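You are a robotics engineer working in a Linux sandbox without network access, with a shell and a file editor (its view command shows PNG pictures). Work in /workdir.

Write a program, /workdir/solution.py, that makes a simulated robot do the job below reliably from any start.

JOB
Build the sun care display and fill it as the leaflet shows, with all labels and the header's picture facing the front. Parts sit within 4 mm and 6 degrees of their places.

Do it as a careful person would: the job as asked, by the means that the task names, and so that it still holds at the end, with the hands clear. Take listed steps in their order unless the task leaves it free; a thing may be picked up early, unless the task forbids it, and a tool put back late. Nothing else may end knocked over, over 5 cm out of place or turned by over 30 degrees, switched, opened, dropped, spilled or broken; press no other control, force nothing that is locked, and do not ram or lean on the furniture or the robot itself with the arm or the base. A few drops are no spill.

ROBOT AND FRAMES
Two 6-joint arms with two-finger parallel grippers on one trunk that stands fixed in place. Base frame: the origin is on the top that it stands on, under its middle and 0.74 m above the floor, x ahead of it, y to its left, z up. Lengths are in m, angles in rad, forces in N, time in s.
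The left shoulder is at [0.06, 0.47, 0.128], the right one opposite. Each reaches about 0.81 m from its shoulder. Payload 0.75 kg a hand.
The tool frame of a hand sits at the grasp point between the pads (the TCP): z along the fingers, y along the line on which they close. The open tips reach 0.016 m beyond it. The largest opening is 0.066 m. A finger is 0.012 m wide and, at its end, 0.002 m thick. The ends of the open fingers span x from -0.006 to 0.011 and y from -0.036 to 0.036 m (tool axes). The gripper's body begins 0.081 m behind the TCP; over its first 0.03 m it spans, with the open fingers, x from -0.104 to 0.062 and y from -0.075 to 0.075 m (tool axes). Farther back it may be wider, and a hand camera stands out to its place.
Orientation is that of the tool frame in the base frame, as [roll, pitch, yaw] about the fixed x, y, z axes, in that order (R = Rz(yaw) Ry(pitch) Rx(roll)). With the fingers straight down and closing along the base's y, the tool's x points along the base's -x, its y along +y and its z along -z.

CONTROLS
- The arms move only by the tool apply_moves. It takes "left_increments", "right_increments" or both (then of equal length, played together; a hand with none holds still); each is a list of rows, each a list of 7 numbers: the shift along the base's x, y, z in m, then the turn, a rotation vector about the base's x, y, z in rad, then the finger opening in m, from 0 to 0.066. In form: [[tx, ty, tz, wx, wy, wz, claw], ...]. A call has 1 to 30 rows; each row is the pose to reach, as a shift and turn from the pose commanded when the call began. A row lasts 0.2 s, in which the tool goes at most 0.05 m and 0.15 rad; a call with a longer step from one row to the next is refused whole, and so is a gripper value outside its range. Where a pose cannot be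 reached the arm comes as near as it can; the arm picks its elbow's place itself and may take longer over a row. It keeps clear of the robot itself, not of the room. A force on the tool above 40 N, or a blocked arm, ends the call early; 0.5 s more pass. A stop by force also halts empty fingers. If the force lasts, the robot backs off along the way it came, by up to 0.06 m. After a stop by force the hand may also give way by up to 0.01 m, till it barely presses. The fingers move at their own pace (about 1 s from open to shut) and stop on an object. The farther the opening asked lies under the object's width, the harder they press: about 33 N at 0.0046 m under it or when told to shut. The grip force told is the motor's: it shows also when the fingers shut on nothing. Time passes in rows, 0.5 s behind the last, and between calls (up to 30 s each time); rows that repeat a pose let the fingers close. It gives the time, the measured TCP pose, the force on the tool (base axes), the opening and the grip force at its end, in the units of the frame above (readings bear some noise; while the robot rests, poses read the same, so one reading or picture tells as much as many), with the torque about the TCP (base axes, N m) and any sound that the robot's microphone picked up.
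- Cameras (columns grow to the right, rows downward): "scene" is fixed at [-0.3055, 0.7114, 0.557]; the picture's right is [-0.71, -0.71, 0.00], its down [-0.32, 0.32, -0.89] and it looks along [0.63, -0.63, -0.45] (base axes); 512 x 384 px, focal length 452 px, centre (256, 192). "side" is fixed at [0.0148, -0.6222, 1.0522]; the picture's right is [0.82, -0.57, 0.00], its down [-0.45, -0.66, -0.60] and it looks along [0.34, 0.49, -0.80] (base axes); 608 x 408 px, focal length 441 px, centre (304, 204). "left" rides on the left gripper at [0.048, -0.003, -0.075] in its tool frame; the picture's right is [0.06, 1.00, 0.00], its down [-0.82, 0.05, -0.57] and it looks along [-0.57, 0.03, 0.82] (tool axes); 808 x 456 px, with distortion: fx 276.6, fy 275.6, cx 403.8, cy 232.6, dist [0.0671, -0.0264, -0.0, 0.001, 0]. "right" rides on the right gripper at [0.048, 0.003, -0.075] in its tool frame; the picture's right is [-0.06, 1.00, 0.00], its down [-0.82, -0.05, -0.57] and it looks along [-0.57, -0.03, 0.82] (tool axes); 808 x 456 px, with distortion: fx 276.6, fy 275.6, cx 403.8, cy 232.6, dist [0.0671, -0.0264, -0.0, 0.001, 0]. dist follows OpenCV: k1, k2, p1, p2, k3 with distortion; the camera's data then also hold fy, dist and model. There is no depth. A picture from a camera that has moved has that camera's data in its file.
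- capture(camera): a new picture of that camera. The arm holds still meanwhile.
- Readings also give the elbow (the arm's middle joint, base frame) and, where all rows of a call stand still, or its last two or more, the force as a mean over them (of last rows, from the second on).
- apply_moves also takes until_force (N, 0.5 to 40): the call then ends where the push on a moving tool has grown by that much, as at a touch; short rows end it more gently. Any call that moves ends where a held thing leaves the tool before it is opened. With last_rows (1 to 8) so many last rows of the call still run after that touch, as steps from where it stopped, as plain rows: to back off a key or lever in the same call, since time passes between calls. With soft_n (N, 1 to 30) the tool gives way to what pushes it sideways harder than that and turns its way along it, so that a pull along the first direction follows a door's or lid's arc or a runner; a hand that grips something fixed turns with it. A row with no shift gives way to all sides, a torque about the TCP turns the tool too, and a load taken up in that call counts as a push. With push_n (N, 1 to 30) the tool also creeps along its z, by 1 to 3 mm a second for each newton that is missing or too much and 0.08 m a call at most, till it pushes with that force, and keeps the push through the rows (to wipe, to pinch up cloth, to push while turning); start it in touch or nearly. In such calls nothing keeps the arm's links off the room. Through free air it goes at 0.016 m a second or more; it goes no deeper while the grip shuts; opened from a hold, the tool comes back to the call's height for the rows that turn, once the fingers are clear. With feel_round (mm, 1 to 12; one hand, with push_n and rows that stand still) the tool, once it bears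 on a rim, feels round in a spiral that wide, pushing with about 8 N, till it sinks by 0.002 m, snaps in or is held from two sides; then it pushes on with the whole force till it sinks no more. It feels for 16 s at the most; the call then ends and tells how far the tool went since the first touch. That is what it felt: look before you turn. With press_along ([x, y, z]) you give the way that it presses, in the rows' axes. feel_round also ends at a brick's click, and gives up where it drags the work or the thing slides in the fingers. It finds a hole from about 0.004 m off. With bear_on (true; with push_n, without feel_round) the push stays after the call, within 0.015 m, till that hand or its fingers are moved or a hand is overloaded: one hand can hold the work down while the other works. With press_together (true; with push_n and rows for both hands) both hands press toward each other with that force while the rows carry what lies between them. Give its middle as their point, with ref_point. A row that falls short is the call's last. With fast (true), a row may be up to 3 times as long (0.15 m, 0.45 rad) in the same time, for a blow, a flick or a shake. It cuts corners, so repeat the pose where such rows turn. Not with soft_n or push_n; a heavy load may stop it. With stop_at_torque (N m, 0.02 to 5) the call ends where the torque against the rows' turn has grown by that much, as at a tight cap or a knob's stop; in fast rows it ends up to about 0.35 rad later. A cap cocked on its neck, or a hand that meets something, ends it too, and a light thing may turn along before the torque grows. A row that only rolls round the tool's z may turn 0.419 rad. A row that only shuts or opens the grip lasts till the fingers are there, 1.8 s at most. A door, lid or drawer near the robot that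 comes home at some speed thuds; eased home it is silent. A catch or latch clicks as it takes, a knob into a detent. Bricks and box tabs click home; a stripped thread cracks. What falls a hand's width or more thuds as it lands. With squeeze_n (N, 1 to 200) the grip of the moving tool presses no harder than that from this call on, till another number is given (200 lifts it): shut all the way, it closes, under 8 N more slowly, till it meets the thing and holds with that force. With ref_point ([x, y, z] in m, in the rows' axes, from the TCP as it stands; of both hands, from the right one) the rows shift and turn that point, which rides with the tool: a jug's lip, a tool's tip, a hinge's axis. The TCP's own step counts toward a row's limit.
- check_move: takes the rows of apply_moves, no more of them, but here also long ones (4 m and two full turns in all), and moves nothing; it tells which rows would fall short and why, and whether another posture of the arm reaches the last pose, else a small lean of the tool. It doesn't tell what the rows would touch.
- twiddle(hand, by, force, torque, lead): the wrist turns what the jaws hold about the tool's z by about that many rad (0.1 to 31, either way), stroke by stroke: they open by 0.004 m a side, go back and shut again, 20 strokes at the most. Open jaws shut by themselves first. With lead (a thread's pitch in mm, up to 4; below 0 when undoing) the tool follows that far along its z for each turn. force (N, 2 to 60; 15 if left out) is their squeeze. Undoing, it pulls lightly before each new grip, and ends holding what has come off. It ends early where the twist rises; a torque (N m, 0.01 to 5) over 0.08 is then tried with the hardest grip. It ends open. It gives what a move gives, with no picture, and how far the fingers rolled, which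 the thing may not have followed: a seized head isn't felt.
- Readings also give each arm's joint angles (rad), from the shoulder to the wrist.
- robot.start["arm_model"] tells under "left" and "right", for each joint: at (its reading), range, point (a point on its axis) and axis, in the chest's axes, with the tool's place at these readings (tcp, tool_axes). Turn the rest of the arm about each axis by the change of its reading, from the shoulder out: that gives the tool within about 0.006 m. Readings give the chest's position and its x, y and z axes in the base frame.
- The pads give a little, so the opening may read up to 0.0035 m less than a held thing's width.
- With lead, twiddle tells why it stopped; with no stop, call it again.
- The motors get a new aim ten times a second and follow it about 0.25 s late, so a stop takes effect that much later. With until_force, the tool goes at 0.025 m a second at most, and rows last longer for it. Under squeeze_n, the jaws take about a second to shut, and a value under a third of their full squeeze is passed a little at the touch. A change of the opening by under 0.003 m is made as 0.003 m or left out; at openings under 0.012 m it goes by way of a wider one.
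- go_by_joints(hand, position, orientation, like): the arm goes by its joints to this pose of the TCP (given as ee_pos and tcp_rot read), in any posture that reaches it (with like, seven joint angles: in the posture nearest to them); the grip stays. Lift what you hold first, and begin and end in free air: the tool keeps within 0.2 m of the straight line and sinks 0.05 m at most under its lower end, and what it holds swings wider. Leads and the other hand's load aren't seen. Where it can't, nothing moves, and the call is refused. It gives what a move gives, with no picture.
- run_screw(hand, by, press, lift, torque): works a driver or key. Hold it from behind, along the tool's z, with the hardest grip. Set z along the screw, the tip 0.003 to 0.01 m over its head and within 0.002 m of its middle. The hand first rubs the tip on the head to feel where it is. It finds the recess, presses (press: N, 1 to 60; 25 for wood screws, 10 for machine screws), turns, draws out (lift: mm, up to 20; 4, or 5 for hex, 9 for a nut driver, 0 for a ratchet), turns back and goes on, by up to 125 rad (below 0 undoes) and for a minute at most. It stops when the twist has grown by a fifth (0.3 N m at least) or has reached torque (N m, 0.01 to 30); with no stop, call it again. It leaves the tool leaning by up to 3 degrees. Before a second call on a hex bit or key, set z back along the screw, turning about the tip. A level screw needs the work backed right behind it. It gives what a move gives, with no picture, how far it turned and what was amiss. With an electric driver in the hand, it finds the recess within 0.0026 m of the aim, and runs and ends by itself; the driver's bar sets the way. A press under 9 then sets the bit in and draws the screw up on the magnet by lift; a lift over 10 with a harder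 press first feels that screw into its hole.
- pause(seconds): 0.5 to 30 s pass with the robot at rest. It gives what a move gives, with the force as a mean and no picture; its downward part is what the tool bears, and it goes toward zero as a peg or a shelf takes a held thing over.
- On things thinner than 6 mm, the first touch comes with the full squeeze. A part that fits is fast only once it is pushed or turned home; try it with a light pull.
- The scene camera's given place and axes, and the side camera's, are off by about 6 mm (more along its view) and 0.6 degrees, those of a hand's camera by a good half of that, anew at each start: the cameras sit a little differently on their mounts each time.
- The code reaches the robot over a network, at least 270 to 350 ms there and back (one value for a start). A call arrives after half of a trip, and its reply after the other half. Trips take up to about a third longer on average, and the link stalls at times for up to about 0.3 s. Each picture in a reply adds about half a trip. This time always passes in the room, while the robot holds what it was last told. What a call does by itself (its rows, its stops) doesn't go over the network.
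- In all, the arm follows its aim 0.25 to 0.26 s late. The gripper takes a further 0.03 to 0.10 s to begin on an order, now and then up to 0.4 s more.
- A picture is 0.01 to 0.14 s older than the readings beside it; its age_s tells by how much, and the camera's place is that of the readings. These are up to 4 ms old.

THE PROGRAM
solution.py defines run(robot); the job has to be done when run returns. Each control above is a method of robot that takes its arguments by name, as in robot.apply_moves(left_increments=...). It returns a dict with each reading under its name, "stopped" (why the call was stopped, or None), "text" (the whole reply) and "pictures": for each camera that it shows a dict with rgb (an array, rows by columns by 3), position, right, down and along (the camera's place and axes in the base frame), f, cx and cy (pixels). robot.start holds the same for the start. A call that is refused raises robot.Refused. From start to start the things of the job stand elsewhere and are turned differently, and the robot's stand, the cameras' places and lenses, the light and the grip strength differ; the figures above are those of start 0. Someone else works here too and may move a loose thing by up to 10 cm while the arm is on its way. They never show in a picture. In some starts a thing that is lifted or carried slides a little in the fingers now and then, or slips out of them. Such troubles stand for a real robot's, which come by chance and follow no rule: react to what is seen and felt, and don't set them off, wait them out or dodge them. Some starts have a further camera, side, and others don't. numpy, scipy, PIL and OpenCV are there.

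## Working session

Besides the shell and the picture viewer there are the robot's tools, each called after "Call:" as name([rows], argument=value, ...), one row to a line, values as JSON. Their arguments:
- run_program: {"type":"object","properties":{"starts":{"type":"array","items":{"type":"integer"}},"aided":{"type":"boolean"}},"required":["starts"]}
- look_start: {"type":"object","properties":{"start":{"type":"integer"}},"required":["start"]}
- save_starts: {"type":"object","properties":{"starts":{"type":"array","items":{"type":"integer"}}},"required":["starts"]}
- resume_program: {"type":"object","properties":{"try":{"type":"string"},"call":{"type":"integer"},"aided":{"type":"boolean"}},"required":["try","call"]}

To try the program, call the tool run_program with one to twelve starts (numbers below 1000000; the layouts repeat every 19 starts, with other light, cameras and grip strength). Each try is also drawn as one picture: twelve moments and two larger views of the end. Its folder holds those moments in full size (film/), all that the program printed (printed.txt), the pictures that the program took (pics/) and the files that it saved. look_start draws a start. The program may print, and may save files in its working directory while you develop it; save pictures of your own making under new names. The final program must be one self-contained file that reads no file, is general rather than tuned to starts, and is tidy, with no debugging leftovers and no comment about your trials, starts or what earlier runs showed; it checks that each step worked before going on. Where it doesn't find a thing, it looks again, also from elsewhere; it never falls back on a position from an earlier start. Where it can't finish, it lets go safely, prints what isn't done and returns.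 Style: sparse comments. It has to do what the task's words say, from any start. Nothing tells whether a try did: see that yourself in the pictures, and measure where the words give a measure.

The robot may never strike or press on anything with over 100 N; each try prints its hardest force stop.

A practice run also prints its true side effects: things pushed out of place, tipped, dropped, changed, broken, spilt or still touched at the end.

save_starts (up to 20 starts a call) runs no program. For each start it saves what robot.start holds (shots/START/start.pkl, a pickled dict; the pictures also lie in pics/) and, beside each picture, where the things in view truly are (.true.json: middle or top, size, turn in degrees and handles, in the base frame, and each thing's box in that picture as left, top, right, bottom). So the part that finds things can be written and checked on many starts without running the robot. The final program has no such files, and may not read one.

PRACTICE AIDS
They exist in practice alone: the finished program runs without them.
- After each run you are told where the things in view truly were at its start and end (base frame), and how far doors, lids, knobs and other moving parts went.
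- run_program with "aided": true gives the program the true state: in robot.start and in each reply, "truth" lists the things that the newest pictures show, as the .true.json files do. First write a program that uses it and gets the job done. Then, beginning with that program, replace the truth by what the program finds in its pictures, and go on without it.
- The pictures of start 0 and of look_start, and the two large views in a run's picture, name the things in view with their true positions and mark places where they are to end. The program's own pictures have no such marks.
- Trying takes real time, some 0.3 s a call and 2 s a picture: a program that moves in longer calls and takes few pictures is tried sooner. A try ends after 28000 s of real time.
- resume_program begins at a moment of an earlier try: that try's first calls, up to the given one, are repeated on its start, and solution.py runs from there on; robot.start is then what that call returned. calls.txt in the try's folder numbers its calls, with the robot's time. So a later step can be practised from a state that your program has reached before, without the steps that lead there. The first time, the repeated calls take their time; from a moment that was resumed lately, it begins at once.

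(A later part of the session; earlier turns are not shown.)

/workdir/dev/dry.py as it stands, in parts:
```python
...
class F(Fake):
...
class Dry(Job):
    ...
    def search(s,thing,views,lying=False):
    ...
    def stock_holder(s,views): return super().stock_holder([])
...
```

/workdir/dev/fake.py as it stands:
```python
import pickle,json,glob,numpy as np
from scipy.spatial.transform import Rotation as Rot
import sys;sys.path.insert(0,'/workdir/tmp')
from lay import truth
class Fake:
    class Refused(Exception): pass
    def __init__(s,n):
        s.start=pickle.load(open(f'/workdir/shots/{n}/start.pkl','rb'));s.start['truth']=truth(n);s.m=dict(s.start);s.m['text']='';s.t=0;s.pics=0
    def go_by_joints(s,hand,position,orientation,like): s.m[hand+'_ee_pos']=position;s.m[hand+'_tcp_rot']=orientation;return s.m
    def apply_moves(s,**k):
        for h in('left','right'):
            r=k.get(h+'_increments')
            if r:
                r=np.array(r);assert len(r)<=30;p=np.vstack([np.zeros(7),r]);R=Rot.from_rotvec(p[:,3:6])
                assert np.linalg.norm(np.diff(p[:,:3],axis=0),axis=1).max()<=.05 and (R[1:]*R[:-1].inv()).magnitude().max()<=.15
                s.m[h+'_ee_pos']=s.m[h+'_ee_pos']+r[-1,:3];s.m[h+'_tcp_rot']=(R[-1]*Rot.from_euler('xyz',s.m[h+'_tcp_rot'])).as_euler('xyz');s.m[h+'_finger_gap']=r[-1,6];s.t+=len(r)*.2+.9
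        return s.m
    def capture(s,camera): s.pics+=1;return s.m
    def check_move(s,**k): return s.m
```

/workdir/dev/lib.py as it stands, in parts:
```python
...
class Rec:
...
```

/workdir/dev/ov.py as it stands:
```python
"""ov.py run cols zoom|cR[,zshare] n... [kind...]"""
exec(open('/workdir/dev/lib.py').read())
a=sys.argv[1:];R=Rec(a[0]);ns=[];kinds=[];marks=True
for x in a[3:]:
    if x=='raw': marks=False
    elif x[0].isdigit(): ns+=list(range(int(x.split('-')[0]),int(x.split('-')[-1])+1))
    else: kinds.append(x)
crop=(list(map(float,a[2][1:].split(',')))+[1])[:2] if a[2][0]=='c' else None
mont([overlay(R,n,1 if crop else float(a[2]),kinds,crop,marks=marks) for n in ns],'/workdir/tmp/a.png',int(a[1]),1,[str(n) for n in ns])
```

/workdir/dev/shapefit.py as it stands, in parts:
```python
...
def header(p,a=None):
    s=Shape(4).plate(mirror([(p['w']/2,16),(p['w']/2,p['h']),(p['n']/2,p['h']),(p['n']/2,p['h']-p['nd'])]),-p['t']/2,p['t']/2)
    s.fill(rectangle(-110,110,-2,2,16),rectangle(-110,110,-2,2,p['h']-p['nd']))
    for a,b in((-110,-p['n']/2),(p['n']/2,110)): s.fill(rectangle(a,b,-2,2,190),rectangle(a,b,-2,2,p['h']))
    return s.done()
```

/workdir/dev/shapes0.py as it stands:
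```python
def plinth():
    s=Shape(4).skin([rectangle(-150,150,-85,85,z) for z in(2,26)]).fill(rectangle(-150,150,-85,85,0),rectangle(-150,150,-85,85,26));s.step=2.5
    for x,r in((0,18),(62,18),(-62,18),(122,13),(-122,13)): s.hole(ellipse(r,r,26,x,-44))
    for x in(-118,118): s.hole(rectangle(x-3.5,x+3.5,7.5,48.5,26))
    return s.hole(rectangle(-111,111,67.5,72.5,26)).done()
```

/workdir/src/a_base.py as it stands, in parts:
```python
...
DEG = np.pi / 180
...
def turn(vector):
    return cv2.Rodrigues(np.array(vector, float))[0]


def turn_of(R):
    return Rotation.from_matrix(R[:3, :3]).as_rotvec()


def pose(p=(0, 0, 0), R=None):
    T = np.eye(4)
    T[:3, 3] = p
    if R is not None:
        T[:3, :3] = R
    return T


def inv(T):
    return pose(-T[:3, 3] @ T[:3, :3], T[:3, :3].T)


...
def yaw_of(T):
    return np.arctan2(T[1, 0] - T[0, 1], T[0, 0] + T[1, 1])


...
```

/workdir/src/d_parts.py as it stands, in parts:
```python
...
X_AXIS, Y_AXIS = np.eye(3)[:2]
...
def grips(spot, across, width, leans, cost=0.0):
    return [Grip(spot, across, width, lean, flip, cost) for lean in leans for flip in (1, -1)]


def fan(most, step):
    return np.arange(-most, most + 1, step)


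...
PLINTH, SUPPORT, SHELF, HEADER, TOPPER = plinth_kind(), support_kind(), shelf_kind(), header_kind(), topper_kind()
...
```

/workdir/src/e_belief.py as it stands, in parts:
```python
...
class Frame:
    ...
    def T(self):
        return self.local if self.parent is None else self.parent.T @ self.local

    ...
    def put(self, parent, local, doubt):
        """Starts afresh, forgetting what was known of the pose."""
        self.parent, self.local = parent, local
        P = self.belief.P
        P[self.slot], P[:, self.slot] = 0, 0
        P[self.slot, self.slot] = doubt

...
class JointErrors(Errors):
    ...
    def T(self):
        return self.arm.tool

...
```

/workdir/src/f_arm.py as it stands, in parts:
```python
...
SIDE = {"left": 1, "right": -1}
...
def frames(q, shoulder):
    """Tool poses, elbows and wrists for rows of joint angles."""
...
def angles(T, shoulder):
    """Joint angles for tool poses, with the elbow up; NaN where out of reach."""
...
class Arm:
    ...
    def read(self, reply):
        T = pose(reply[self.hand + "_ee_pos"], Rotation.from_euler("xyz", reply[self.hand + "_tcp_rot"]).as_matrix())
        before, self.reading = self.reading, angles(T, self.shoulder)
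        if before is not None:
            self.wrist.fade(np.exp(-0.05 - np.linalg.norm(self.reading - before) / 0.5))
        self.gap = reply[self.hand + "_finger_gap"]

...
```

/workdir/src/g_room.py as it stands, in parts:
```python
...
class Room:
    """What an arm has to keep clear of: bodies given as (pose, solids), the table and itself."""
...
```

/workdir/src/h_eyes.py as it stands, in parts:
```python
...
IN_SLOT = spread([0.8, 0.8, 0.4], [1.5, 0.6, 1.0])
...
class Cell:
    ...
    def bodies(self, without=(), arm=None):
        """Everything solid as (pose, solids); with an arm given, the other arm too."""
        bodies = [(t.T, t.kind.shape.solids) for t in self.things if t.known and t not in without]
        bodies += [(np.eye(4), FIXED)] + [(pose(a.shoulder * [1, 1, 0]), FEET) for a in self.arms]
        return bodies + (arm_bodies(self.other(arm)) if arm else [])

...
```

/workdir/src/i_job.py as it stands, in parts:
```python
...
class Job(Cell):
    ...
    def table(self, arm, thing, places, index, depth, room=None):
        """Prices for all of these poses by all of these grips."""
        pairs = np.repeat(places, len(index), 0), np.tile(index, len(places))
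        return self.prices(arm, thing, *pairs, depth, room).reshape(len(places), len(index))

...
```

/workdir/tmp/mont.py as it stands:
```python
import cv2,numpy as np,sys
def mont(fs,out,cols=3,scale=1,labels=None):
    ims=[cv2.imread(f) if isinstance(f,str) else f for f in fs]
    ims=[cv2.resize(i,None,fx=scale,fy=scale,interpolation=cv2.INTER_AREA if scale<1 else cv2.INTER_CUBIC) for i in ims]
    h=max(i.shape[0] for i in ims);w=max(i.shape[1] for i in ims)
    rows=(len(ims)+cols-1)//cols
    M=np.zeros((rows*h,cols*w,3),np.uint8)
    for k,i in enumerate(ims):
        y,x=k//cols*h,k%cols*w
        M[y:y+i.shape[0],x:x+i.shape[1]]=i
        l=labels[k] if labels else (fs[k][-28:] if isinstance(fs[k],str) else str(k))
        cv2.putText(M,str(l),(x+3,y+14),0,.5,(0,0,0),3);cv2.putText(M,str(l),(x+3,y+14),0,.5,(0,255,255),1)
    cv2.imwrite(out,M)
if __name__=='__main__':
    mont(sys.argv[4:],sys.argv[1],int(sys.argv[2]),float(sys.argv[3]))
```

```bash
cd /workdir; cut -c1-190 runs/009_start4/log.txt
```

```text
   0    0.0 TAKE_STOCK 
   2    3.4  line L [311.1 127.5 310.0] miss[0.6 -0.5 -1.2][-0.0 -0.0 -0.0] F[-7 10 -10] gap 66.0 
   3    4.5  jaw L 66.0 -> 66.0 0.1N 
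   5    7.8  line R [313.3 -120.7 310.0] miss[0.5 -0.4 -0.4][-0.2 0.2 -0.1] F[-5 -8 -8] gap 66.0 
   6    8.8  jaw R 66.0 -> 66.0 0.0N 
   7   12.5  go L [360 470 310] q[0.00 -0.16 1.48 0.00 1.83 0.00] miss[0.3 0.3 0.0]
   9   16.9  go R [361 -468 310] q[0.00 -0.16 1.48 0.00 1.83 0.00] miss[1.3 1.5 0.5]
  11   21.3  go L [248 117 310] q[-1.13 0.05 1.25 0.10 1.66 -0.50] miss[0.5 0.5 -0.3]
  12   21.3  search plinth True [335 79 14] err[0.2 -0.5 1.0] 0.4d lean 0.0/0
  12   21.3  #3L plinth True n657 s0.95 u0.0 d[-0.0 -0.0 -0.3 0.0 -0.1 -0.0] err[-0.4 0.6 1.0] 0.4d lean 0.0/0
  13   27.0  go L [195 135 309] q[-1.16 -0.01 1.31 -0.04 1.76 0.48] miss[-0.2 -0.9 -0.8]
  14   27.0  #4L plinth True n480 s0.93 u0.1 d[-0.7 1.2 0.0 0.1 0.0 0.1] err[-0.5 -0.2 1.0] -0.0d lean 0.0/0
  15   31.8  go L [371 159 310] q[-0.82 0.23 1.00 0.08 1.75 -0.45] miss[-0.5 0.4 0.4]
  16   31.8  #5L plinth True n377 s1.00 u0.4 d[0.9 -0.2 1.2 0.1 -0.1 -0.1] err[0.3 -0.9 1.0] -0.1d lean 0.0/0
  17   35.6  go L [189 317 311] q[-0.87 -0.48 1.76 -0.00 1.87 0.17] miss[0.2 -0.2 1.1]
  18   35.6  #6L plinth True n772 s0.93 u0.2 d[1.2 -1.0 0.2 -0.0 -0.1 -0.0] err[1.0 -0.9 1.0] 0.1d lean 0.0/0
  19   39.9  go L [389 382 310] q[-0.26 -0.03 1.33 0.00 1.84 -0.26] miss[0.1 -0.3 -0.2]
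  20   39.9  #7L plinth True n364 s1.00 u0.2 d[-0.3 1.1 0.0 0.1 0.0 0.0] 
  20   39.9  PARK L
  21   43.6   go L [293 555 369] q[0.35 -0.35 1.45 0.00 1.90 0.00] miss[-0.2 0.1 0.4]
  22   47.2  go R [249 -117 310] q[1.13 0.05 1.25 -0.10 1.66 0.50] miss[0.8 -0.1 0.0]
  23   47.2  #8R plinth True n649 s0.92 u1.7 d[14.4 -4.1 -6.0 -2.1 -0.8 -2.5] err[1.7 -0.1 1.0] 0.1d lean 0.0/0
  24   51.5  go R [195 -136 309] q[1.16 -0.01 1.31 0.04 1.76 -0.48] miss[0.4 0.3 -0.7]
  25   51.5  #9R plinth True n565 s0.90 u0.4 d[-0.9 1.0 0.6 -0.1 0.2 -0.1] err[1.9 0.0 1.0] 0.2d lean 0.0/0
  26   56.4  go R [372 -160 310] q[0.82 0.23 1.00 -0.08 1.75 0.45] miss[0.7 -0.7 -0.0]
  27   56.4  #10R plinth True n556 s1.00 u0.4 d[-0.9 -1.7 0.9 -0.2 -0.0 0.1] err[2.8 0.8 1.0] 0.3d lean 0.0/0
  28   60.5  go R [188 -316 311] q[0.87 -0.48 1.76 0.00 1.87 -0.17] miss[-0.7 0.7 1.0]
  29   60.5  #11R plinth True n769 s0.93 u0.3 d[-1.3 -0.4 0.9 -0.0 0.1 0.0] 
  30   65.3  go R [157 -250 309] q[1.15 -0.36 1.66 0.00 1.84 -1.20] miss[-0.9 1.1 -0.7]
  31   65.3  #12R plinth True n552 s0.97 u0.3 d[-0.6 -0.1 0.8 0.0 0.0 0.1] 
  32   71.6  go R [388 -382 310] q[0.26 -0.03 1.33 -0.00 1.84 0.26] miss[-0.4 0.5 -0.2]
  33   71.6  #13R plinth True n185 s0.94 u0.2 d[0.6 -1.0 -0.6 -0.0 -0.1 0.0] 
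  34   75.0  go R [227 -441 311] q[0.17 -0.58 1.82 0.00 1.90 -0.00] miss[-0.3 -0.0 0.6]
  35   75.0  #14R plinth True n231 s0.97 u0.1 d[0.2 0.5 -0.3 0.1 -0.0 -0.0] 
  36   78.6  go R [350 -549 309] q[-0.26 -0.16 1.48 0.00 1.83 -1.13] miss[0.1 -0.9 -0.8]
  37   78.6  #15R plinth None  
  37   78.6  PARK R
  38   82.7   go R [293 -555 369] q[-0.35 -0.35 1.45 0.00 1.90 0.00] miss[-0.7 0.5 0.6]
  38   82.7  search header True [628 177 109] err[12.7 7.0 0.5] -6.1d lean 0.0/2
  38   82.7  search leaflet True [664 -266 132] 
  38   82.7  search ball True [615 506 55] 
  38   82.7  search shelf True [286 -342 7] err[4.3 1.4 0.0] -0.1d lean 0.0/0
  38   82.7  search green bottle True [508 -241 44] err[4.5 1.4 0.2] -70.4d lean 0.0/0
  38   82.7  search carton True [438 -313 41] err[4.5 1.3 0.1] 0.5d lean 0.0/0
  38   82.7  search white bottle True [432 -381 44] err[4.7 0.7 0.2] -43.5d lean 0.0/0
  38   82.7  search yellow tube True [179 -312 56] err[4.3 -1.8 0.1] -175.4d lean 0.0/0
  38   82.7  search orange tube True [405 -138 56] err[5.5 -0.7 0.1] 1.1d lean 0.0/0
  38   82.7  search blue tube True [212 -122 56] err[3.9 1.5 0.1] 179.9d lean 0.0/0
  38   82.7  search lip balm True [491 -383 35] err[4.8 1.7 0.1] 0.0d lean 0.0/0
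  38   82.7  search lip balm True [441 -220 35] err[4.1 -0.0 0.1] 0.0d lean 0.0/0
  38   82.7  search part holder True [237 424 11] err[0.2 -1.0 0.0] 0.2d lean 0.0/0
  38   82.7 CHECKPOINT support
  38   82.7 INSTALL support
  38   82.7  PARK R
  38   82.7  INSPECT L support
  39  112.1   go L [195 511 153] q[0.30 -0.75 2.44 -0.00 1.43 0.16] miss[-0.0 0.0 0.7]
  40  112.1   #16L part holder True n172 s1.00 u0.8 d[-1.2 0.4 1.2 -0.2 -0.2 0.1] err[0.2 0.5 0.0] 0.2d lean 0.0/0
  40  112.1   #16L support True n69 s0.81 u0.4 d[-0.1 0.2 -0.8 0.2 -0.2 0.1] err[0.1 0.5 -0.7] 0.3d lean 0.3/0
  40  112.1  plan L w6 spot[0 0 46] z[-0.34 0.00 -0.94] x[-0.94 0.00 0.34] 
  40  112.1  PICK L support 52
  40  112.1   PARK R
  41  115.7   go L [231 517 117] q[0.27 -0.28 2.29 0.00 1.48 -0.00] miss[-0.2 0.0 -1.1]
  42  115.7   #17L part holder True n122 s1.00 u0.7 d[0.0 -0.5 0.5 0.2 0.1 -0.1] err[-0.6 0.5 0.0] 0.1d lean 0.0/0
  42  115.7   #17L support True n65 s0.90 u0.2 d[0.1 -0.1 -0.2 -0.0 0.1 -0.1] err[-0.3 0.3 -0.7] 0.1d lean 0.2/0
  43  118.7   line L [224.4 515.3 88.5] miss[-0.1 -0.3 -0.5][-0.1 0.4 -0.0] F[1 0 4] gap 20.1 
  44  121.0   line L [217.7 513.6 59.3] miss[0.1 0.5 0.3][-0.0 -0.0 -0.0] F[0 0 4] gap 20.1 
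  45  121.0   #18L support True n66 s0.89 u0.8 d[-0.4 -0.0 0.4 -0.0 -0.1 0.1] err[-0.5 0.3 -0.6] 0.2d lean 0.3/0
  46  123.7   line L [217.5 513.6 59.5] miss[-0.5 -0.3 0.1][0.0 -0.4 -0.5] F[6 2 -1] gap 20.1 
  47  125.4   jaw L 0.0 -> 5.0 26.4N 
  48  128.1   line L [216.8 513.2 92.5] miss[0.7 0.7 -0.7][0.1 -0.0 -0.4] F[0 1 -6] gap 5.0 
  49  128.1   #19L support True n43 s0.84 u0.4 d[1.5 -0.1 -0.1 -0.1 -2.2 0.1] err[-0.7 0.8 -0.5] 0.4d lean 2.5/0
  49  128.1  INSERT L support 
  51  140.1   go L [361 -38 94] q[-1.15 0.80 0.83 0.35 1.36 1.94] miss[0.2 -0.5 2.8]
  52  140.1   #20L plinth True n240 s0.96 u0.6 d[-0.8 0.0 -0.2 0.2 0.1 -0.1] err[2.5 1.2 1.0] 0.1d lean 0.0/0
  52  140.1   #20L support True n58 s0.85 u0.9 d[0.3 -0.3 -0.1 -0.2 -0.1 -0.3] err[2.2 1.2 -0.4] -0.1d lean 0.3/2
  53  146.3   go R [344 -198 265] q[0.68 -0.00 1.47 0.16 1.50 -0.74] miss[0.2 -1.1 -1.2]
  54  146.3   #21R plinth True n398 s0.99 u0.3 d[1.1 -0.5 -0.7 -0.1 -0.1 0.1] err[2.3 0.9 1.0] 0.1d lean 0.0/0
  54  146.3   #21R support True n107 s0.95 u4.1 d[-2.3 -0.4 -0.1 -0.3 1.3 -0.1] err[2.2 2.5 -0.5] -0.0d lean 1.1/2
  55  149.4   line L [360.3 -36.6 85.8] miss[-0.1 -0.2 -0.1][-0.1 -0.2 -0.3] F[1 -3 2] gap 5.0 
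  56  151.3   line L [360.3 -36.6 80.8] miss[0.0 -0.5 -0.6][0.0 0.1 0.2] F[1 -4 3] gap 5.0 
  57  151.3   #22L plinth True n231 s0.98 u1.2 d[0.4 0.4 0.5 0.1 -0.2 -0.0] err[2.4 1.4 1.0] 0.2d lean 0.0/0
  57  151.3   #22L support True n58 s0.87 u1.6 d[1.2 0.1 -0.1 0.1 -0.8 -0.1] err[3.1 1.4 -1.0] 0.3d lean 0.8/1
  58  151.3   #23R plinth True n349 s0.98 u5.4 d[1.4 -1.3 -1.3 -0.1 -0.1 -0.1] err[2.2 1.2 1.0] 0.2d lean 0.0/0
  58  151.3   #23R support True n75 s0.91 u2.1 d[0.3 0.2 -1.1 0.0 0.7 0.1] err[2.4 1.0 -0.3] 0.3d lean 0.3/1
  59  154.9   line L [361.0 -36.9 81.1] miss[-1.5 0.7 -3.0][0.1 0.5 0.0] F[2 -6 -1] gap 5.0 
  60  156.6   line L [361.0 -36.9 81.1] miss[1.0 1.2 0.3][0.3 -0.1 0.3] F[-1 2 -4] gap 5.0 
  61  158.3   line L [361.0 -36.9 81.1] miss[-0.1 0.7 0.7][0.1 0.2 0.2] F[5 -10 0] gap 5.0 
  62  160.0   line L [361.0 -36.9 81.1] miss[-0.3 0.5 1.0][0.1 0.2 0.0] F[2 -5 -1] gap 5.0 
  63  162.5   line L [361.0 -36.9 72.1] miss[0.9 -0.3 4.0][0.0 -0.2 -0.3] F[-0 1 7] gap 5.0 
  64  162.5   #24R plinth True n335 s0.95 u6.2 d[1.7 -1.3 -1.1 -0.1 -0.1 -0.1] err[2.1 0.9 1.0] 0.2d lean 0.0/0
  64  162.5   #24R support True n68 s0.86 u2.3 d[-0.2 1.0 -1.2 0.1 0.7 -0.1] err[1.4 1.3 -2.3] -0.2d lean 1.0/1
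  65  162.5   #25L plinth True n226 s0.96 u3.0 d[-0.3 -1.0 -0.8 -0.1 -0.0 0.0] err[1.8 1.2 1.0] 0.2d lean 0.0/0
  65  162.5   #25L support True n51 s0.82 u3.4 d[0.4 0.1 0.8 0.1 -1.2 -0.2] err[1.4 1.0 -1.1] -0.5d lean 0.1/2
  66  166.3   line L [360.3 -36.9 83.9] miss[1.1 -0.0 -3.1][0.3 -0.1 -0.3] F[-1 1 -3] gap 5.0 
  67  168.1   line L [360.3 -36.9 80.9] miss[0.4 -0.3 -1.1][0.2 -0.0 -0.2] F[2 -4 -1] gap 5.0 
  68  168.1   #26L plinth True n234 s0.98 u0.6 d[0.1 0.4 -0.4 0.1 -0.0 -0.1] err[1.8 1.2 1.0] 0.1d lean 0.0/0
  68  168.1   #26L support True n55 s0.82 u0.4 d[0.3 -0.1 0.2 -0.1 -0.4 0.1] err[1.3 1.1 -1.3] 0.1d lean 0.5/2
  69  168.1   #27R plinth True n349 s1.00 u3.8 d[1.3 -0.9 -0.8 -0.1 -0.1 -0.1] err[1.8 1.0 1.0] 0.1d lean 0.0/0
  69  168.1   #27R support True n93 s0.90 u1.6 d[-0.3 -0.7 -0.3 -0.3 0.8 -0.0] err[1.1 1.0 -1.0] 0.0d lean 0.5/2
  70  172.4   line L [360.4 -37.1 71.7] miss[0.0 -0.3 4.2][-0.1 0.0 0.2] F[4 -12 3] gap 5.0 
  71  172.4   #28R plinth True n338 s0.95 u2.6 d[1.1 -0.7 -0.3 -0.1 -0.1 -0.1] err[1.8 0.9 1.0] 0.1d lean 0.0/0
  71  172.4   #28R support True n74 s0.94 u0.7 d[-0.3 0.1 -0.8 -0.0 0.5 0.1] err[1.1 0.6 -0.7] -0.7d lean 0.5/1
  72  172.4   #29L plinth True n226 s0.97 u0.3 d[0.1 -0.0 -0.3 0.1 -0.0 -0.0] err[1.7 1.0 1.0] 0.1d lean 0.0/0
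  72  172.4   #29L support True n51 s0.84 u1.2 d[0.5 0.1 0.3 0.1 -0.9 -0.0] err[1.0 0.6 -0.5] -0.7d lean 0.4/1
  73  176.2   line L [360.1 -37.1 83.8] miss[0.7 -0.2 -1.4][0.1 -0.0 -0.2] F[1 -4 -3] gap 5.0 
  74  177.8   line L [360.1 -37.1 80.8] miss[0.5 0.0 -0.2][0.1 -0.1 -0.1] F[6 -13 1] gap 5.0 
  75  177.8   #30L plinth True n233 s0.97 u0.5 d[-0.1 0.5 0.2 0.1 -0.0 -0.1] err[1.7 0.9 1.0] 0.1d lean 0.0/0
  75  177.8   #30L support True n58 s0.85 u0.3 d[0.2 0.0 0.1 0.1 -0.4 0.1] err[1.1 0.9 -1.0] 0.1d lean 0.2/2
  76  177.8   #31R plinth True n351 s1.00 u1.8 d[0.9 -0.5 -0.0 -0.1 -0.0 -0.1] err[1.7 0.9 1.0] 0.1d lean 0.0/0
  76  177.8   #31R support True n100 s0.94 u1.6 d[-0.6 -0.6 0.1 -0.3 0.8 -0.1] err[1.2 0.9 -0.7] 0.1d lean 0.5/2
  77  181.5   line L [360.0 -37.2 80.6] miss[0.3 -2.5 4.4][-0.6 -0.5 -0.1] F[-2 2 -2] gap 5.0 
  78  183.2   line L [360.0 -37.2 80.6] miss[-0.1 0.1 -0.7][-0.2 0.2 0.1] F[0 -2 3] gap 5.0 
  79  185.5   line L [360.0 -37.2 71.6] miss[-0.8 -0.3 0.2][0.1 0.0 -0.1] F[1 -1 3] gap 5.0 
  80  185.5   #32R plinth True n323 s0.94 u1.3 d[0.7 -0.5 0.3 -0.0 -0.0 -0.1] err[1.7 0.8 1.0] 0.1d lean 0.0/0
  80  185.5   #32R support True n69 s0.90 u0.6 d[-0.6 0.0 -0.4 -0.1 0.5 0.0] err[1.3 0.5 -0.7] -0.0d lean 0.5/1
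  81  185.5   #33L plinth True n220 s0.98 u0.3 d[-0.1 -0.1 0.2 0.0 -0.0 -0.0] err[1.7 0.8 1.0] 0.1d lean 0.0/0
  81  185.5   #33L support True n52 s0.81 u0.5 d[-0.2 0.2 0.2 0.2 0.3 -0.1] err[1.3 0.5 -0.6] -0.1d lean 0.8/1
  82  189.5   line L [360.1 -37.2 61.5] miss[-0.3 0.6 1.6][-0.0 0.1 0.2] F[-6 11 4] gap 5.0 
  83  189.5   #34R plinth True n313 s0.93 u0.9 d[0.6 -0.4 0.4 -0.0 -0.0 -0.1] err[1.7 0.8 1.0] 0.1d lean 0.0/0
  83  189.5   #34R support True n50 s1.00 u0.2 d[0.3 0.0 -0.5 0.0 0.0 0.0] err[1.2 1.4 -1.2] -0.7d lean 0.1/0
  84  189.5   #35L plinth True n202 s0.99 u0.7 d[-0.3 0.1 -0.4 0.1 -0.0 -0.0] err[1.6 0.9 1.0] 0.1d lean 0.0/0
  84  189.5   #35L support True n48 s0.80 u0.2 d[-0.2 -0.1 0.2 0.0 0.1 -0.0] err[1.2 1.3 -0.8] -0.8d lean 0.1/0
  84  189.5   LET_GO L plinth 0.014
  85  193.1    jaw L 17.0 -> 17.0 0.0N 
  86  196.1    line L [345.6 -36.8 121.7] miss[-0.6 0.8 -8.1][0.7 0.3 0.0] F[-0 1 -4] gap 17.0 
  87  197.7    jaw L 66.0 -> 66.0 0.0N 
  88  197.7   #36R plinth True n450 s0.96 u0.8 d[0.5 -0.2 0.7 -0.0 0.0 -0.1] err[1.6 0.9 1.0] 0.1d lean 0.0/0
  88  197.7   #36R support True n74 s0.85 u0.5 d[0.2 0.5 0.7 -0.7 -0.1 0.5] err[1.1 0.8 -0.7] -0.3d lean 0.4/0
  89  197.7   #37L plinth True n394 s0.99 u0.7 d[0.2 -0.0 -0.6 -0.0 0.0 0.1] err[1.5 0.9 1.0] 0.1d lean 0.0/0
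  89  197.7   #37L support True n69 s0.95 u0.5 d[-0.1 0.0 -0.1 0.4 -0.3 -0.1] err[1.2 1.0 -0.9] -0.4d lean 0.4/0
  89  197.7  seated support True [0.7 -0.1 -0.3 -0.0 -0.4 0.5]
  89  197.7 CHECKPOINT support
  89  197.7 END plinth [336.5 80.9 14.0] err[1.5 0.9 1.0] 0.1d lean 0.0/0
  89  197.7 END part holder [236.2 425.3 11.1] 
  89  197.7 END board holder [627.7 177.0 11.0] err[9.7 5.0 0.0] -6.1d lean 0.0/0
  89  197.7 END header [627.7 177.0 108.5] err[12.7 7.0 0.5] -6.1d lean 0.0/2
  89  197.7 END topper [253.1 362.5 40.4] err[0.1 0.5 0.4] 0.1d lean 0.0/0
  89  197.7 END shelf [286.3 -341.6 7.0] err[4.3 1.4 0.0] -0.1d lean 0.0/0
  89  197.7 END support [364.2 -37.0 47.1] err[1.2 1.0 -0.9] -0.4d lean 0.4/0
  89  197.7 END support [228.3 454.2 43.6] err[-0.7 0.2 -0.4] 0.1d lean 0.0/0
  89  197.7 END leaflet [664.3 -266.3 132.1] err[0.3 3.7 -0.9] 0.3d lean 0.0/0
  89  197.7 END ball [615.3 506.4 55.0] 
  89  197.7 END green bottle [507.5 -240.6 44.1] err[4.5 1.4 0.2] -70.4d lean 0.0/0
  89  197.7 END carton [438.5 -312.7 41.1] err[4.5 1.3 0.1] 0.5d lean 0.0/0
  89  197.7 END white bottle [431.7 -381.3 44.1] err[4.7 0.7 0.2] -43.5d lean 0.0/0
  89  197.7 END yellow tube [179.3 -311.8 56.1] err[4.3 -1.8 0.1] -175.4d lean 0.0/0
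  89  197.7 END orange tube [405.5 -137.7 56.1] err[5.5 -0.7 0.1] 1.1d lean 0.0/0
  89  197.7 END blue tube [211.9 -121.5 56.1] err[3.9 1.5 0.1] 179.9d lean 0.0/0
  89  197.7 END lip balm [490.8 -383.3 35.1] err[4.8 1.7 0.1] 0.0d lean 0.0/0
  89  197.7 END lip balm [441.1 -220.0 35.1] err[4.1 -0.0 0.1] 0.0d lean 0.0/0
```

```bash
cd /workdir && cat > tmp/hdr.py <<'E'
import sys;sys.argv=sys.argv[:1]
__name__='x';exec(open('/workdir/dev/dry.py').read())
held=[];meta=[]
for x in(0,-28,28,-60,60,-95,95):
  for z in ((178,) if x==0 else (190,) if abs(x)<90 else (190,150,110)):
    for l in fan(105,7):
        if z<178 and (abs(l)<56 ): continue
        for g in grips((x,0,z),Y_AXIS,4,[l]): held.append(g);meta.append((x,z,l))
HEADER.grips=np.array([g.G for g in held]);HEADER.widths=np.array([g.width for g in held]);HEADER.costs=np.zeros(len(held))
for n in range(19):
    r=F(n);j=Dry(r)
    for t in [j.plinth,j.header,*j.scenery,j.shelf]+[s.thing for s in j.seats[5:]]: j.search(t,[])
    j.stock_holder([])
    for s in j.seats[:3]: s.thing.put(s.parent,s.local,IN_SLOT)
    s=j.seats[3];out=[]
    for a in j.arms:
        room=Room(a,j.bodies([j.header]));e=np.arange(len(held))
        p=j.table(a,j.header,j.header.T[None],e,.016,room)[0];p2=j.table(a,j.header,(s.parent.T@s.local)[None],e,.018,room)[0]
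        for ax in(0,28,60,95):
            k=[i for i in e if abs(meta[i][0])==ax];k=min(k,key=lambda i:p[i]+p2[i])
            if np.isfinite(p[k]+p2[k]): out.append(f'{a.hand[0]}{tuple(map(int,meta[k]))}{p[k]:.1f}+{p2[k]:.1f}'.replace(' ',''))
    print(n,j.header.T[:2,3],round(yaw_of(j.header.T)/DEG),j.plinth.T[:2,3],*out)
E
python3 tmp/hdr.py
```

```text
0 [0.59 0.22] -106 [0.34 0.08]
1 [0.59 0.23] -72 [0.34 0.08] l(0,178,-28)0.1+0.0 l(-28,190,-28)0.0+0.0 l(-60,190,-28)0.0+0.0 l(-95,190,-21)0.0+0.0
2 [0.63 0.14] -83 [0.34 0.03] l(-28,190,-56)2.4+1.7 l(-60,190,-56)0.3+0.2 l(-95,190,-56)0.2+0.2
3 [0.49 0.04] -109 [ 0.28 -0.07] l(-28,190,-56)1.9+1.6 l(-60,190,-63)0.3+0.3 l(-95,150,-56)0.2+0.3 r(0,178,42)0.4+0.2 r(28,190,42)0.0+0.1 r(60,190,35)0.0+0.1 r(95,190,28)0.0+0.0
4 [0.61 0.17] -71 [0.34 0.08] l(0,178,-42)0.3+0.2 l(-28,190,-42)0.1+0.1 l(-60,190,-35)0.1+0.1 l(-95,190,-28)0.0+0.0
5 [0.52 0.18] -91 [ 0.28 -0.02] l(0,178,-28)0.0+0.0 l(-28,190,-21)0.1+0.0 l(-60,190,-21)0.0+0.0 l(-95,190,-14)0.0+0.0 r(60,190,91)1.5+0.8 r(95,150,77)0.4+0.6
6 [0.51 0.12] -96 [ 0.34 -0.07] l(0,178,-42)0.2+0.2 l(-28,190,-42)0.1+0.1 l(-60,190,-35)0.1+0.0 l(-95,190,-28)0.0+0.0 r(28,190,70)2.5+2.6 r(60,190,63)0.2+0.3 r(95,190,56)0.1+0.2
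7 [0.55 0.14] -93 [ 0.34 -0.02] l(0,178,-42)0.3+0.2 l(-28,190,-42)0.1+0.1 l(-60,190,-42)0.1+0.1 l(-95,190,-42)0.1+0.1 r(60,190,91)1.5+0.7 r(95,150,77)0.4+0.5
8 [0.56 0.14] -88 [ 0.34 -0.02] l(0,178,-42)0.2+0.2 l(-28,190,-42)0.1+0.1 l(-60,190,-35)0.1+0.0 l(-95,190,-35)0.1+0.1 r(95,150,84)1.3+0.6
9 [0.54 0.14] -69 [ 0.34 -0.07] l(0,178,-42)0.2+0.2 l(-28,190,-42)0.1+0.1 l(-60,190,-35)0.0+0.0 l(-95,190,-28)0.0+0.0
10 [0.58 0.12] -57 [ 0.34 -0.02] l(0,178,-42)0.1+0.2 l(-28,190,-35)0.0+0.0 l(-60,190,-28)0.0+0.0 l(-95,190,-21)0.0+0.0
11 [0.54 0.07] -121 [ 0.28 -0.02] r(28,190,49)0.1+0.1 r(60,190,42)0.0+0.1 r(95,190,35)0.0+0.1
12 [0.62 0.04] -73 [ 0.34 -0.07] l(-28,190,-56)1.8+1.6 l(-60,190,-56)0.2+0.2 l(-95,190,-42)0.1+0.1
13 [0.52 0.18] -62 [0.28 0.03] l(0,178,-14)0.0+0.0 l(-28,190,-14)0.0+0.0 l(-60,190,-7)0.0+0.0 l(-95,190,0)0.0+0.0
14 [0.47 0.08] -70 [ 0.28 -0.07] l(0,178,-42)0.2+0.2 l(-28,190,-28)0.0+0.0 l(-60,190,-21)0.0+0.0 l(-95,190,-21)0.0+0.0 r(60,190,84)0.9+0.6 r(95,150,70)0.6+0.5
15 [0.58 0.13] -90 [ 0.34 -0.02] l(0,178,-49)2.0+1.7 l(-28,190,-49)0.3+0.1 l(-60,190,-49)0.2+0.1 l(-95,190,-49)0.1+0.1 r(95,150,91)2.4+1.9
16 [0.57 0.06] -112 [ 0.34 -0.07] r(28,190,56)1.8+1.7 r(60,190,49)0.1+0.2 r(95,190,42)0.0+0.1
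17 [0.56 0.27] -98 [0.34 0.08] l(0,178,-42)0.2+0.2 l(-28,190,-49)0.2+0.2 l(-60,190,-49)0.3+0.2 l(-95,150,-56)0.2+0.3
18 [0.51 0.2 ] -80 [ 0.34 -0.02] l(0,178,-28)0.0+0.1 l(-28,190,-28)0.0+0.0 l(-60,190,-21)0.0+0.0 l(-95,190,-14)0.0+0.0
```

```bash
cd /workdir && python3 dev/ov.py 009_start4 3 c32,0.3 21 23 24 22 25 32 support raw && cp tmp/a.png tmp/b.png && python3 dev/ov.py 009_start4 3 c32,0.3 21 23 24 22 25 32 support && python3 -c "
import cv2,numpy as np
a=cv2.imread('tmp/a.png');b=cv2.imread('tmp/b.png');cv2.imwrite('tmp/a.png',np.vstack([b[:400],a]))"; grep -c . runs/009_start8/log.txt; grep -A40 INSERT runs/009_start8/log.txt | grep "line\|support" | cut -c1-150 | head -24
```

```text
129
  50  132.4  INSERT L support 
  53  141.5   #20L support True n104 s0.88 u0.1 d[-0.0 0.1 -0.1 -0.0 0.0 0.0] err[3.6 -0.8 -0.1] -0.1d lean 0.4/1
  55  146.7   #21R support True n108 s0.69 u1.5 d[0.4 0.3 -0.7 0.7 -0.1 0.3] err[3.6 -0.0 -0.3] 0.2d lean 0.6/1
  56  149.6   line L [366.2 -136.2 83.0] miss[0.1 0.7 -1.6][0.3 0.1 0.0] F[10 -16 0] gap 55.0 
  57  151.2   line L [366.2 -136.2 78.0] miss[-1.0 -0.3 1.4][-0.0 -0.1 -0.2] F[9 -14 0] gap 55.0 
  58  152.8   line L [366.2 -136.2 78.0] miss[0.3 0.4 1.4][-0.1 0.1 -0.2] F[-2 2 2] gap 55.0 
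  59  154.4   line L [366.2 -136.2 78.0] miss[0.6 0.1 0.6][-0.1 0.3 0.1] F[2 -4 3] gap 55.0 
  60  154.4   #22L support True n91 s0.77 u0.2 d[-0.0 0.3 0.1 0.0 0.0 -0.1] err[2.8 -0.8 0.0] -0.0d lean 0.3/1
  61  154.4   #23R support True n104 s0.68 u1.4 d[0.7 0.7 0.6 0.6 -0.2 0.2] err[2.8 -0.7 1.3] 0.1d lean 0.4/1
  62  157.8   line L [366.0 -136.5 77.6] miss[-0.2 0.1 -3.3][0.1 0.2 -0.2] F[11 -16 -1] gap 55.0 
  63  159.5   line L [366.0 -136.5 77.6] miss[-0.0 0.5 -2.9][0.3 0.1 0.3] F[11 -18 -0] gap 55.0 
  64  161.1   line L [366.0 -136.5 77.6] miss[-0.3 0.7 -1.1][0.2 0.1 0.2] F[3 -5 -3] gap 55.0 
  65  162.7   line L [366.0 -136.5 77.6] miss[-0.1 -0.2 0.2][-0.0 -0.0 0.0] F[-2 3 0] gap 55.0 
  66  164.9   line L [366.0 -136.5 68.6] miss[0.1 0.2 0.9][-0.2 -0.1 -0.0] F[3 -5 2] gap 55.0 
  67  164.9   #24R support True n96 s0.76 u1.0 d[1.0 0.5 1.0 0.4 -0.2 0.1] err[3.5 0.0 1.0] -0.1d lean 0.3/0
  68  164.9   #25L support True n78 s0.83 u1.8 d[-0.2 -0.5 -0.9 -0.5 0.0 -0.3] err[3.3 -0.1 -0.1] -0.3d lean 0.4/0
  69  169.0   line L [365.9 -136.5 58.9] miss[-0.2 -0.6 1.8][-0.2 -0.1 0.0] F[-1 5 4] gap 55.0 
  70  169.0   #26R support True n85 s0.79 u0.6 d[0.3 0.5 -0.1 0.6 0.0 0.1] err[2.6 -1.0 -0.7] -0.1d lean 0.2/0
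  71  169.0   #27L support True n67 s0.86 u0.5 d[-0.0 -0.3 0.0 -0.6 -0.0 -0.1] err[2.5 -1.1 -0.5] -0.2d lean 0.2/0
  73  175.7    line L [365.7 -112.1 115.2] miss[-0.8 -0.3 -0.6][0.0 0.4 -0.1] F[10 -15 2] gap 66.0 
  75  176.8   #28R support True n133 s0.84 u0.5 d[0.5 0.6 0.3 0.5 0.1 0.6] err[2.7 -0.9 -0.4] 0.3d lean 0.1/0
  76  176.8   #29L support True n103 s0.77 u1.6 d[-0.3 -0.6 -0.5 -0.4 -0.2 -0.3] err[2.5 -1.0 -0.7] 0.1d lean 0.3/0
  76  176.8  seated support True [0.1 -0.9 -0.3 -0.3 -0.0 0.4]
  76  176.8 CHECKPOINT support
```

View /workdir/tmp/a.png

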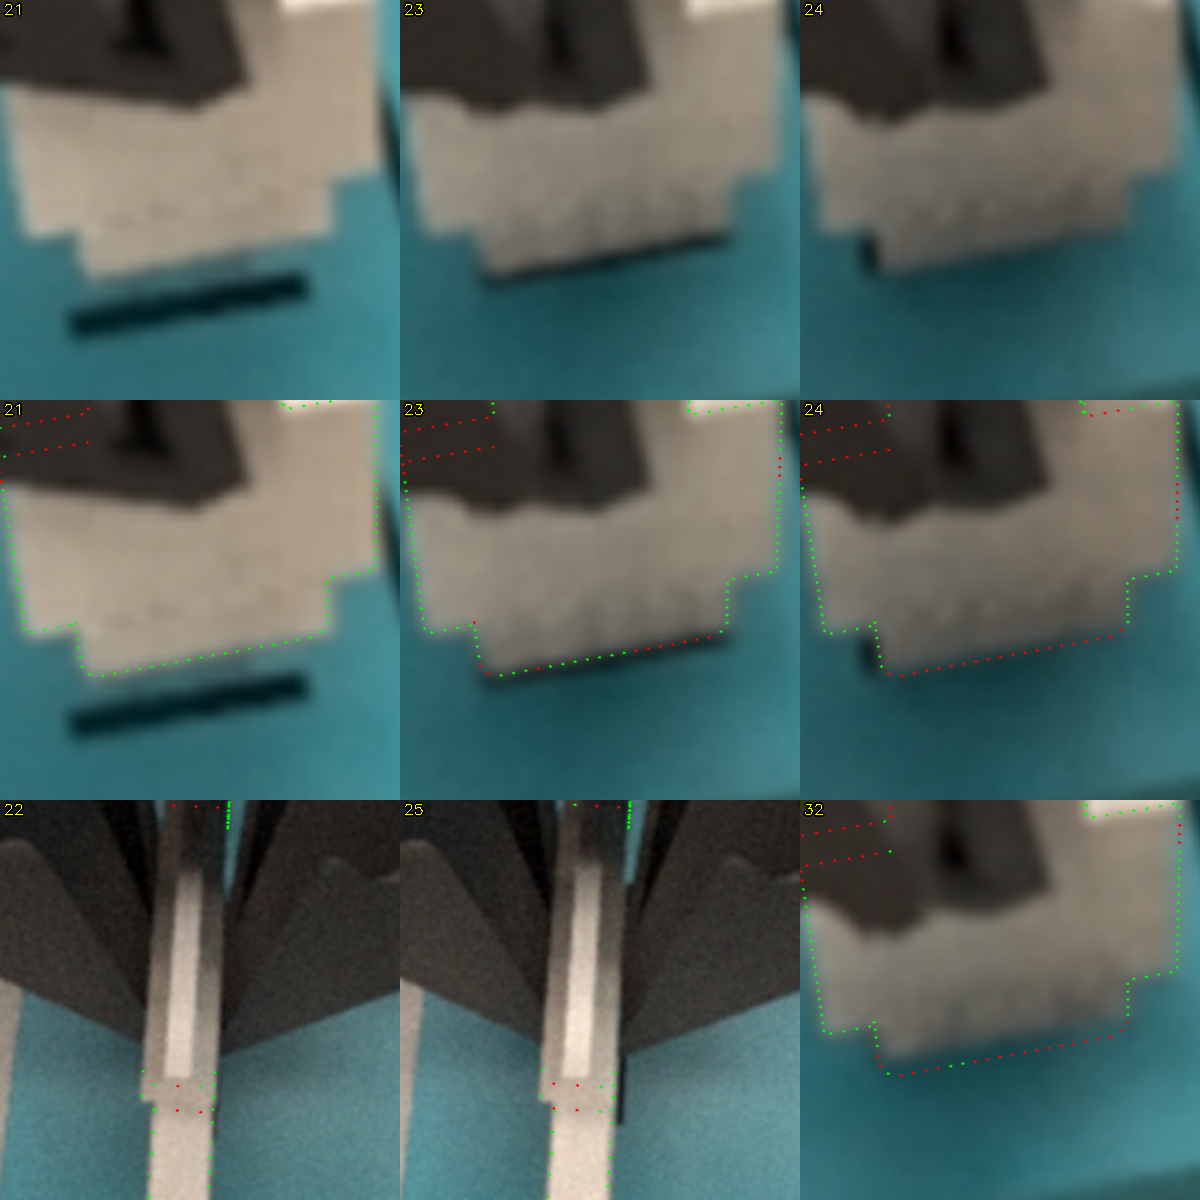

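```bash
cd /workdir && cat > dev/joints.py <<'E'
exec(open('/workdir/dev/lib.py').read())
def moves(R):
    cmd={};last={h:R.start for h in SIDE};out=[]
    sh={h:np.array(R.start['arm_model'][h]['point'][1])+R.start['chest position'] for h in SIDE}
    rd=lambda m,h:angles(pose(m[h+'_ee_pos'],Rotation.from_euler('xyz',m[h+'_tcp_rot']).as_matrix()),sh[h])
    m0=R.start
    for i,(n,k,m) in enumerate(R.rec):
        if isinstance(m,str) or n=='capture': continue
        if n=='go_by_joints': cmd[k['hand']]=pose(k['position'],Rotation.from_euler('xyz',k['orientation']).as_matrix())
        if n=='apply_moves':
            for h in SIDE:
                r=k.get(h+'_increments')
                if r and h in cmd:
                    Ts=np.array([pose(cmd[h][:3,3]+x[:3],turn(x[3:6])@cmd[h][:3,:3]) for x in r])
                    out.append(dict(i=i+1,h=h,a0=angles(cmd[h],sh[h]),aims=angles(Ts,sh[h]),q0=rd(m0,h),q=rd(m,h),F=m[h+'_contact_force'],gap=m[h+'_finger_gap'],sh=sh[h],t0=m0['t'],t=m['t']));cmd[h]=Ts[-1]
        m0=m
    return out
if __name__=='__main__':
    for o in moves(Rec(sys.argv[1])):
        if int(sys.argv[2])<=o['i']<=int(sys.argv[3]):
            f=lambda v:' '.join(f'{x*1e3:6.1f}' for x in v)
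            print(o['i'],o['h'][0],f"{len(o['aims']):2d}",'aim-q',f(o['aims'][-1]-o['q']),'| dq',f(np.clip(o['q']-o['q0'],-.099,.099)))
E
python3 dev/joints.py 009_start8 54 72; echo; python3 dev/joints.py 009_start4 53 86
```

```text
54 r 13 aim-q   -3.9    1.1   -2.7    3.4   -3.3   -8.5 | dq   99.0   99.0   99.0  -16.6  -99.0   87.0
56 l  5 aim-q    3.5  -47.6    0.3   -6.8   -4.6    4.2 | dq    3.7   -2.0   38.4  -20.6  -26.1   21.3
57 l  4 aim-q   -1.1  -45.1    0.9   -6.6   -6.5    2.4 | dq   -1.9   -2.7   13.7   -5.0  -15.0   10.0
58 l  4 aim-q    1.8  -11.9    2.6   -1.4   -9.3   -1.5 | dq    3.4    1.2   -1.3   -5.3    1.2    3.1
59 l  4 aim-q   -3.7  -13.7    4.8    2.5  -10.5   -2.3 | dq   -0.1    2.5   -2.2    0.9   -0.9   -6.2
62 l  4 aim-q   -3.6  -52.6    3.3   -2.3   -8.9   -1.9 | dq   -0.3   -1.0   17.2   -9.7  -16.1   16.3
63 l  4 aim-q   -2.6  -51.8   -3.0   -1.4   -4.4    2.4 | dq   -1.4   -4.4    6.4    7.3   -4.6  -10.2
64 l  4 aim-q    2.7  -50.4  -15.8   -7.4    0.1    5.3 | dq    0.2   -1.8   -2.5   -0.2    4.8    0.6
65 l  4 aim-q    3.0  -13.0  -15.7   -6.3    1.7    3.8 | dq    0.1    0.4   -2.9   -2.7   -2.0    3.9
66 l  7 aim-q    2.2   -8.4   -4.9   -4.8   -3.4    0.0 | dq    0.8    0.2   28.1   -8.4  -27.9   16.2
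69 l  7 aim-q   -2.4  -10.6    1.7   -4.8   -6.3    3.1 | dq   -2.5    8.7   11.2   -0.4  -19.1    1.8
72 l  1 aim-q   -2.2  -10.3    1.0   -8.2   -6.0    5.0 | dq   -0.2   -0.2    0.7    3.4   -0.3   -1.9

53 r 17 aim-q    5.8    0.6  -16.9   -2.5   -4.1    2.2 | dq   99.0   99.0   29.1   99.0  -99.0  -99.0
55 l  5 aim-q    2.3   -2.2  -11.3   -2.5    5.3    2.6 | dq    2.7    4.0   19.8  -12.9  -12.1    1.0
56 l  4 aim-q    2.2   -7.6   -3.2   -1.2   -0.4    0.0 | dq    0.5    9.9   -1.0   -1.6   -3.0   -8.6
59 l  4 aim-q    1.9  -38.7  -14.4    7.1    4.5    0.9 | dq    0.7   -2.3    7.9   -2.1   -3.3    1.2
60 l  4 aim-q    1.1  -40.8  -16.6    2.7    3.6    2.7 | dq    0.7    2.2  -12.8   10.3   10.4   -1.9
61 l  4 aim-q   -1.9  -38.3   -3.5    0.4   -4.6    1.5 | dq   -0.2   -2.4    2.4   -6.2   -1.9    1.2
62 l  4 aim-q   -2.1  -38.1   -1.2    7.1   -8.5   -2.2 | dq   -0.4    0.0   -1.0   -0.2    0.7    3.7
63 l  8 aim-q   -2.2   -3.6    5.9    3.6  -12.3   -7.9 | dq   -0.2    3.1   16.0    6.9  -23.9   -3.3
66 l  5 aim-q   -2.4  -44.7  -16.4    2.1    6.6   -4.1 | dq   -2.1    0.7  -15.3    5.4   22.4   -2.1
67 l  4 aim-q   -1.8  -43.9    3.4   -1.4   -8.7   -4.3 | dq   -0.7    0.7    1.6   -1.8   -1.6   -2.9
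70 l  7 aim-q    1.9  -39.1    9.8    1.0  -17.0   -4.1 | dq    2.2   -3.4   19.8   -5.6  -22.5   -9.5
73 l  5 aim-q   -2.9  -44.7  -14.5    5.6    4.7   -0.6 | dq   -1.3   -2.0  -16.4    5.4   18.3   12.0
74 l  4 aim-q   -1.9  -42.5    0.5    3.4   -6.5   -4.4 | dq   -1.1   -0.8    8.0    2.9   -6.4   -5.9
77 l  4 aim-q    4.3  -40.4   -5.8   -4.2   -6.4    4.5 | dq    0.2   -2.2  -10.8   -5.6    0.0    3.0
78 l  4 aim-q    2.4   -4.9   -3.7    1.4   -1.9    5.6 | dq    3.4   -0.2   14.7   -7.5   -4.5    0.0
79 l  7 aim-q   -0.1   -5.8    0.1    5.8   -8.5   -4.9 | dq   -2.8    6.9   15.4    6.3  -18.0   -6.7
82 l  7 aim-q    2.9   -2.9   -0.5   -0.1  -11.0   -1.4 | dq    5.1    9.8    6.5  -11.6   -9.2   -4.1
85 l  1 aim-q    2.7   -2.6   -0.7   -0.1  -11.0   -1.6 | dq    0.2   -0.3    0.3   -0.0   -0.0    0.2
86 l 10 aim-q   -1.0  -49.4  -19.8   -1.4    7.7    6.5 | dq  -24.0  -39.8  -94.8   -6.4   99.0   26.1
```

```bash
cd /workdir && cat > tmp/kp.py <<'E'
__name__='x';exec(open('/workdir/dev/joints.py').read())
for d in('009_start4','009_start8'):
    R=Rec(d);M=[o for o in moves(R) if o['h']=='left'];A=[];B=[]
    for o in M:
        T=frames(o['q']+np.vstack([np.zeros(6),np.eye(6)*1e-5]),o['sh'])[0]
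        J=np.array([np.r_[t[:3,3]-T[0,:3,3],turn_of(t@inv(T[0]))]/1e-5 for t in T[1:]])
        tau=J@np.r_[o['F'],R.rec[o['i']-1][2]['left_moment']];A.append(o['aims'][-1]-o['q']);B.append(tau)
    A=np.array(A)[14:];B=np.array(B)[14:]
    for j in range(6):
        p=np.polyfit(A[:,j],B[:,j],1);print(j,p,np.std(np.polyval(p,A[:,j])-B[:,j]).round(3),np.std(B[:,j]).round(3))
E
python3 tmp/kp.py
```

```text
0 [18.41 -0.17] 0.51 0.511
1 [-35.7   -0.95] 1.393 1.547
2 [-146.11   -1.17] 1.369 1.877
3 [-0.51 -0.02] 0.214 0.214
4 [15.37 -0.17] 1.447 1.451
5 [-4.2   0.02] 0.03 0.034
0 [-61.63   0.26] 0.839 0.852
1 [ 1.84 -0.26] 1.276 1.276
2 [-194.72   -1.79] 1.234 2.292
3 [11.68  0.02] 0.168 0.173
4 [202.4   -0.18] 1.753 2.06
5 [-1.23  0.  ] 0.025 0.025
```

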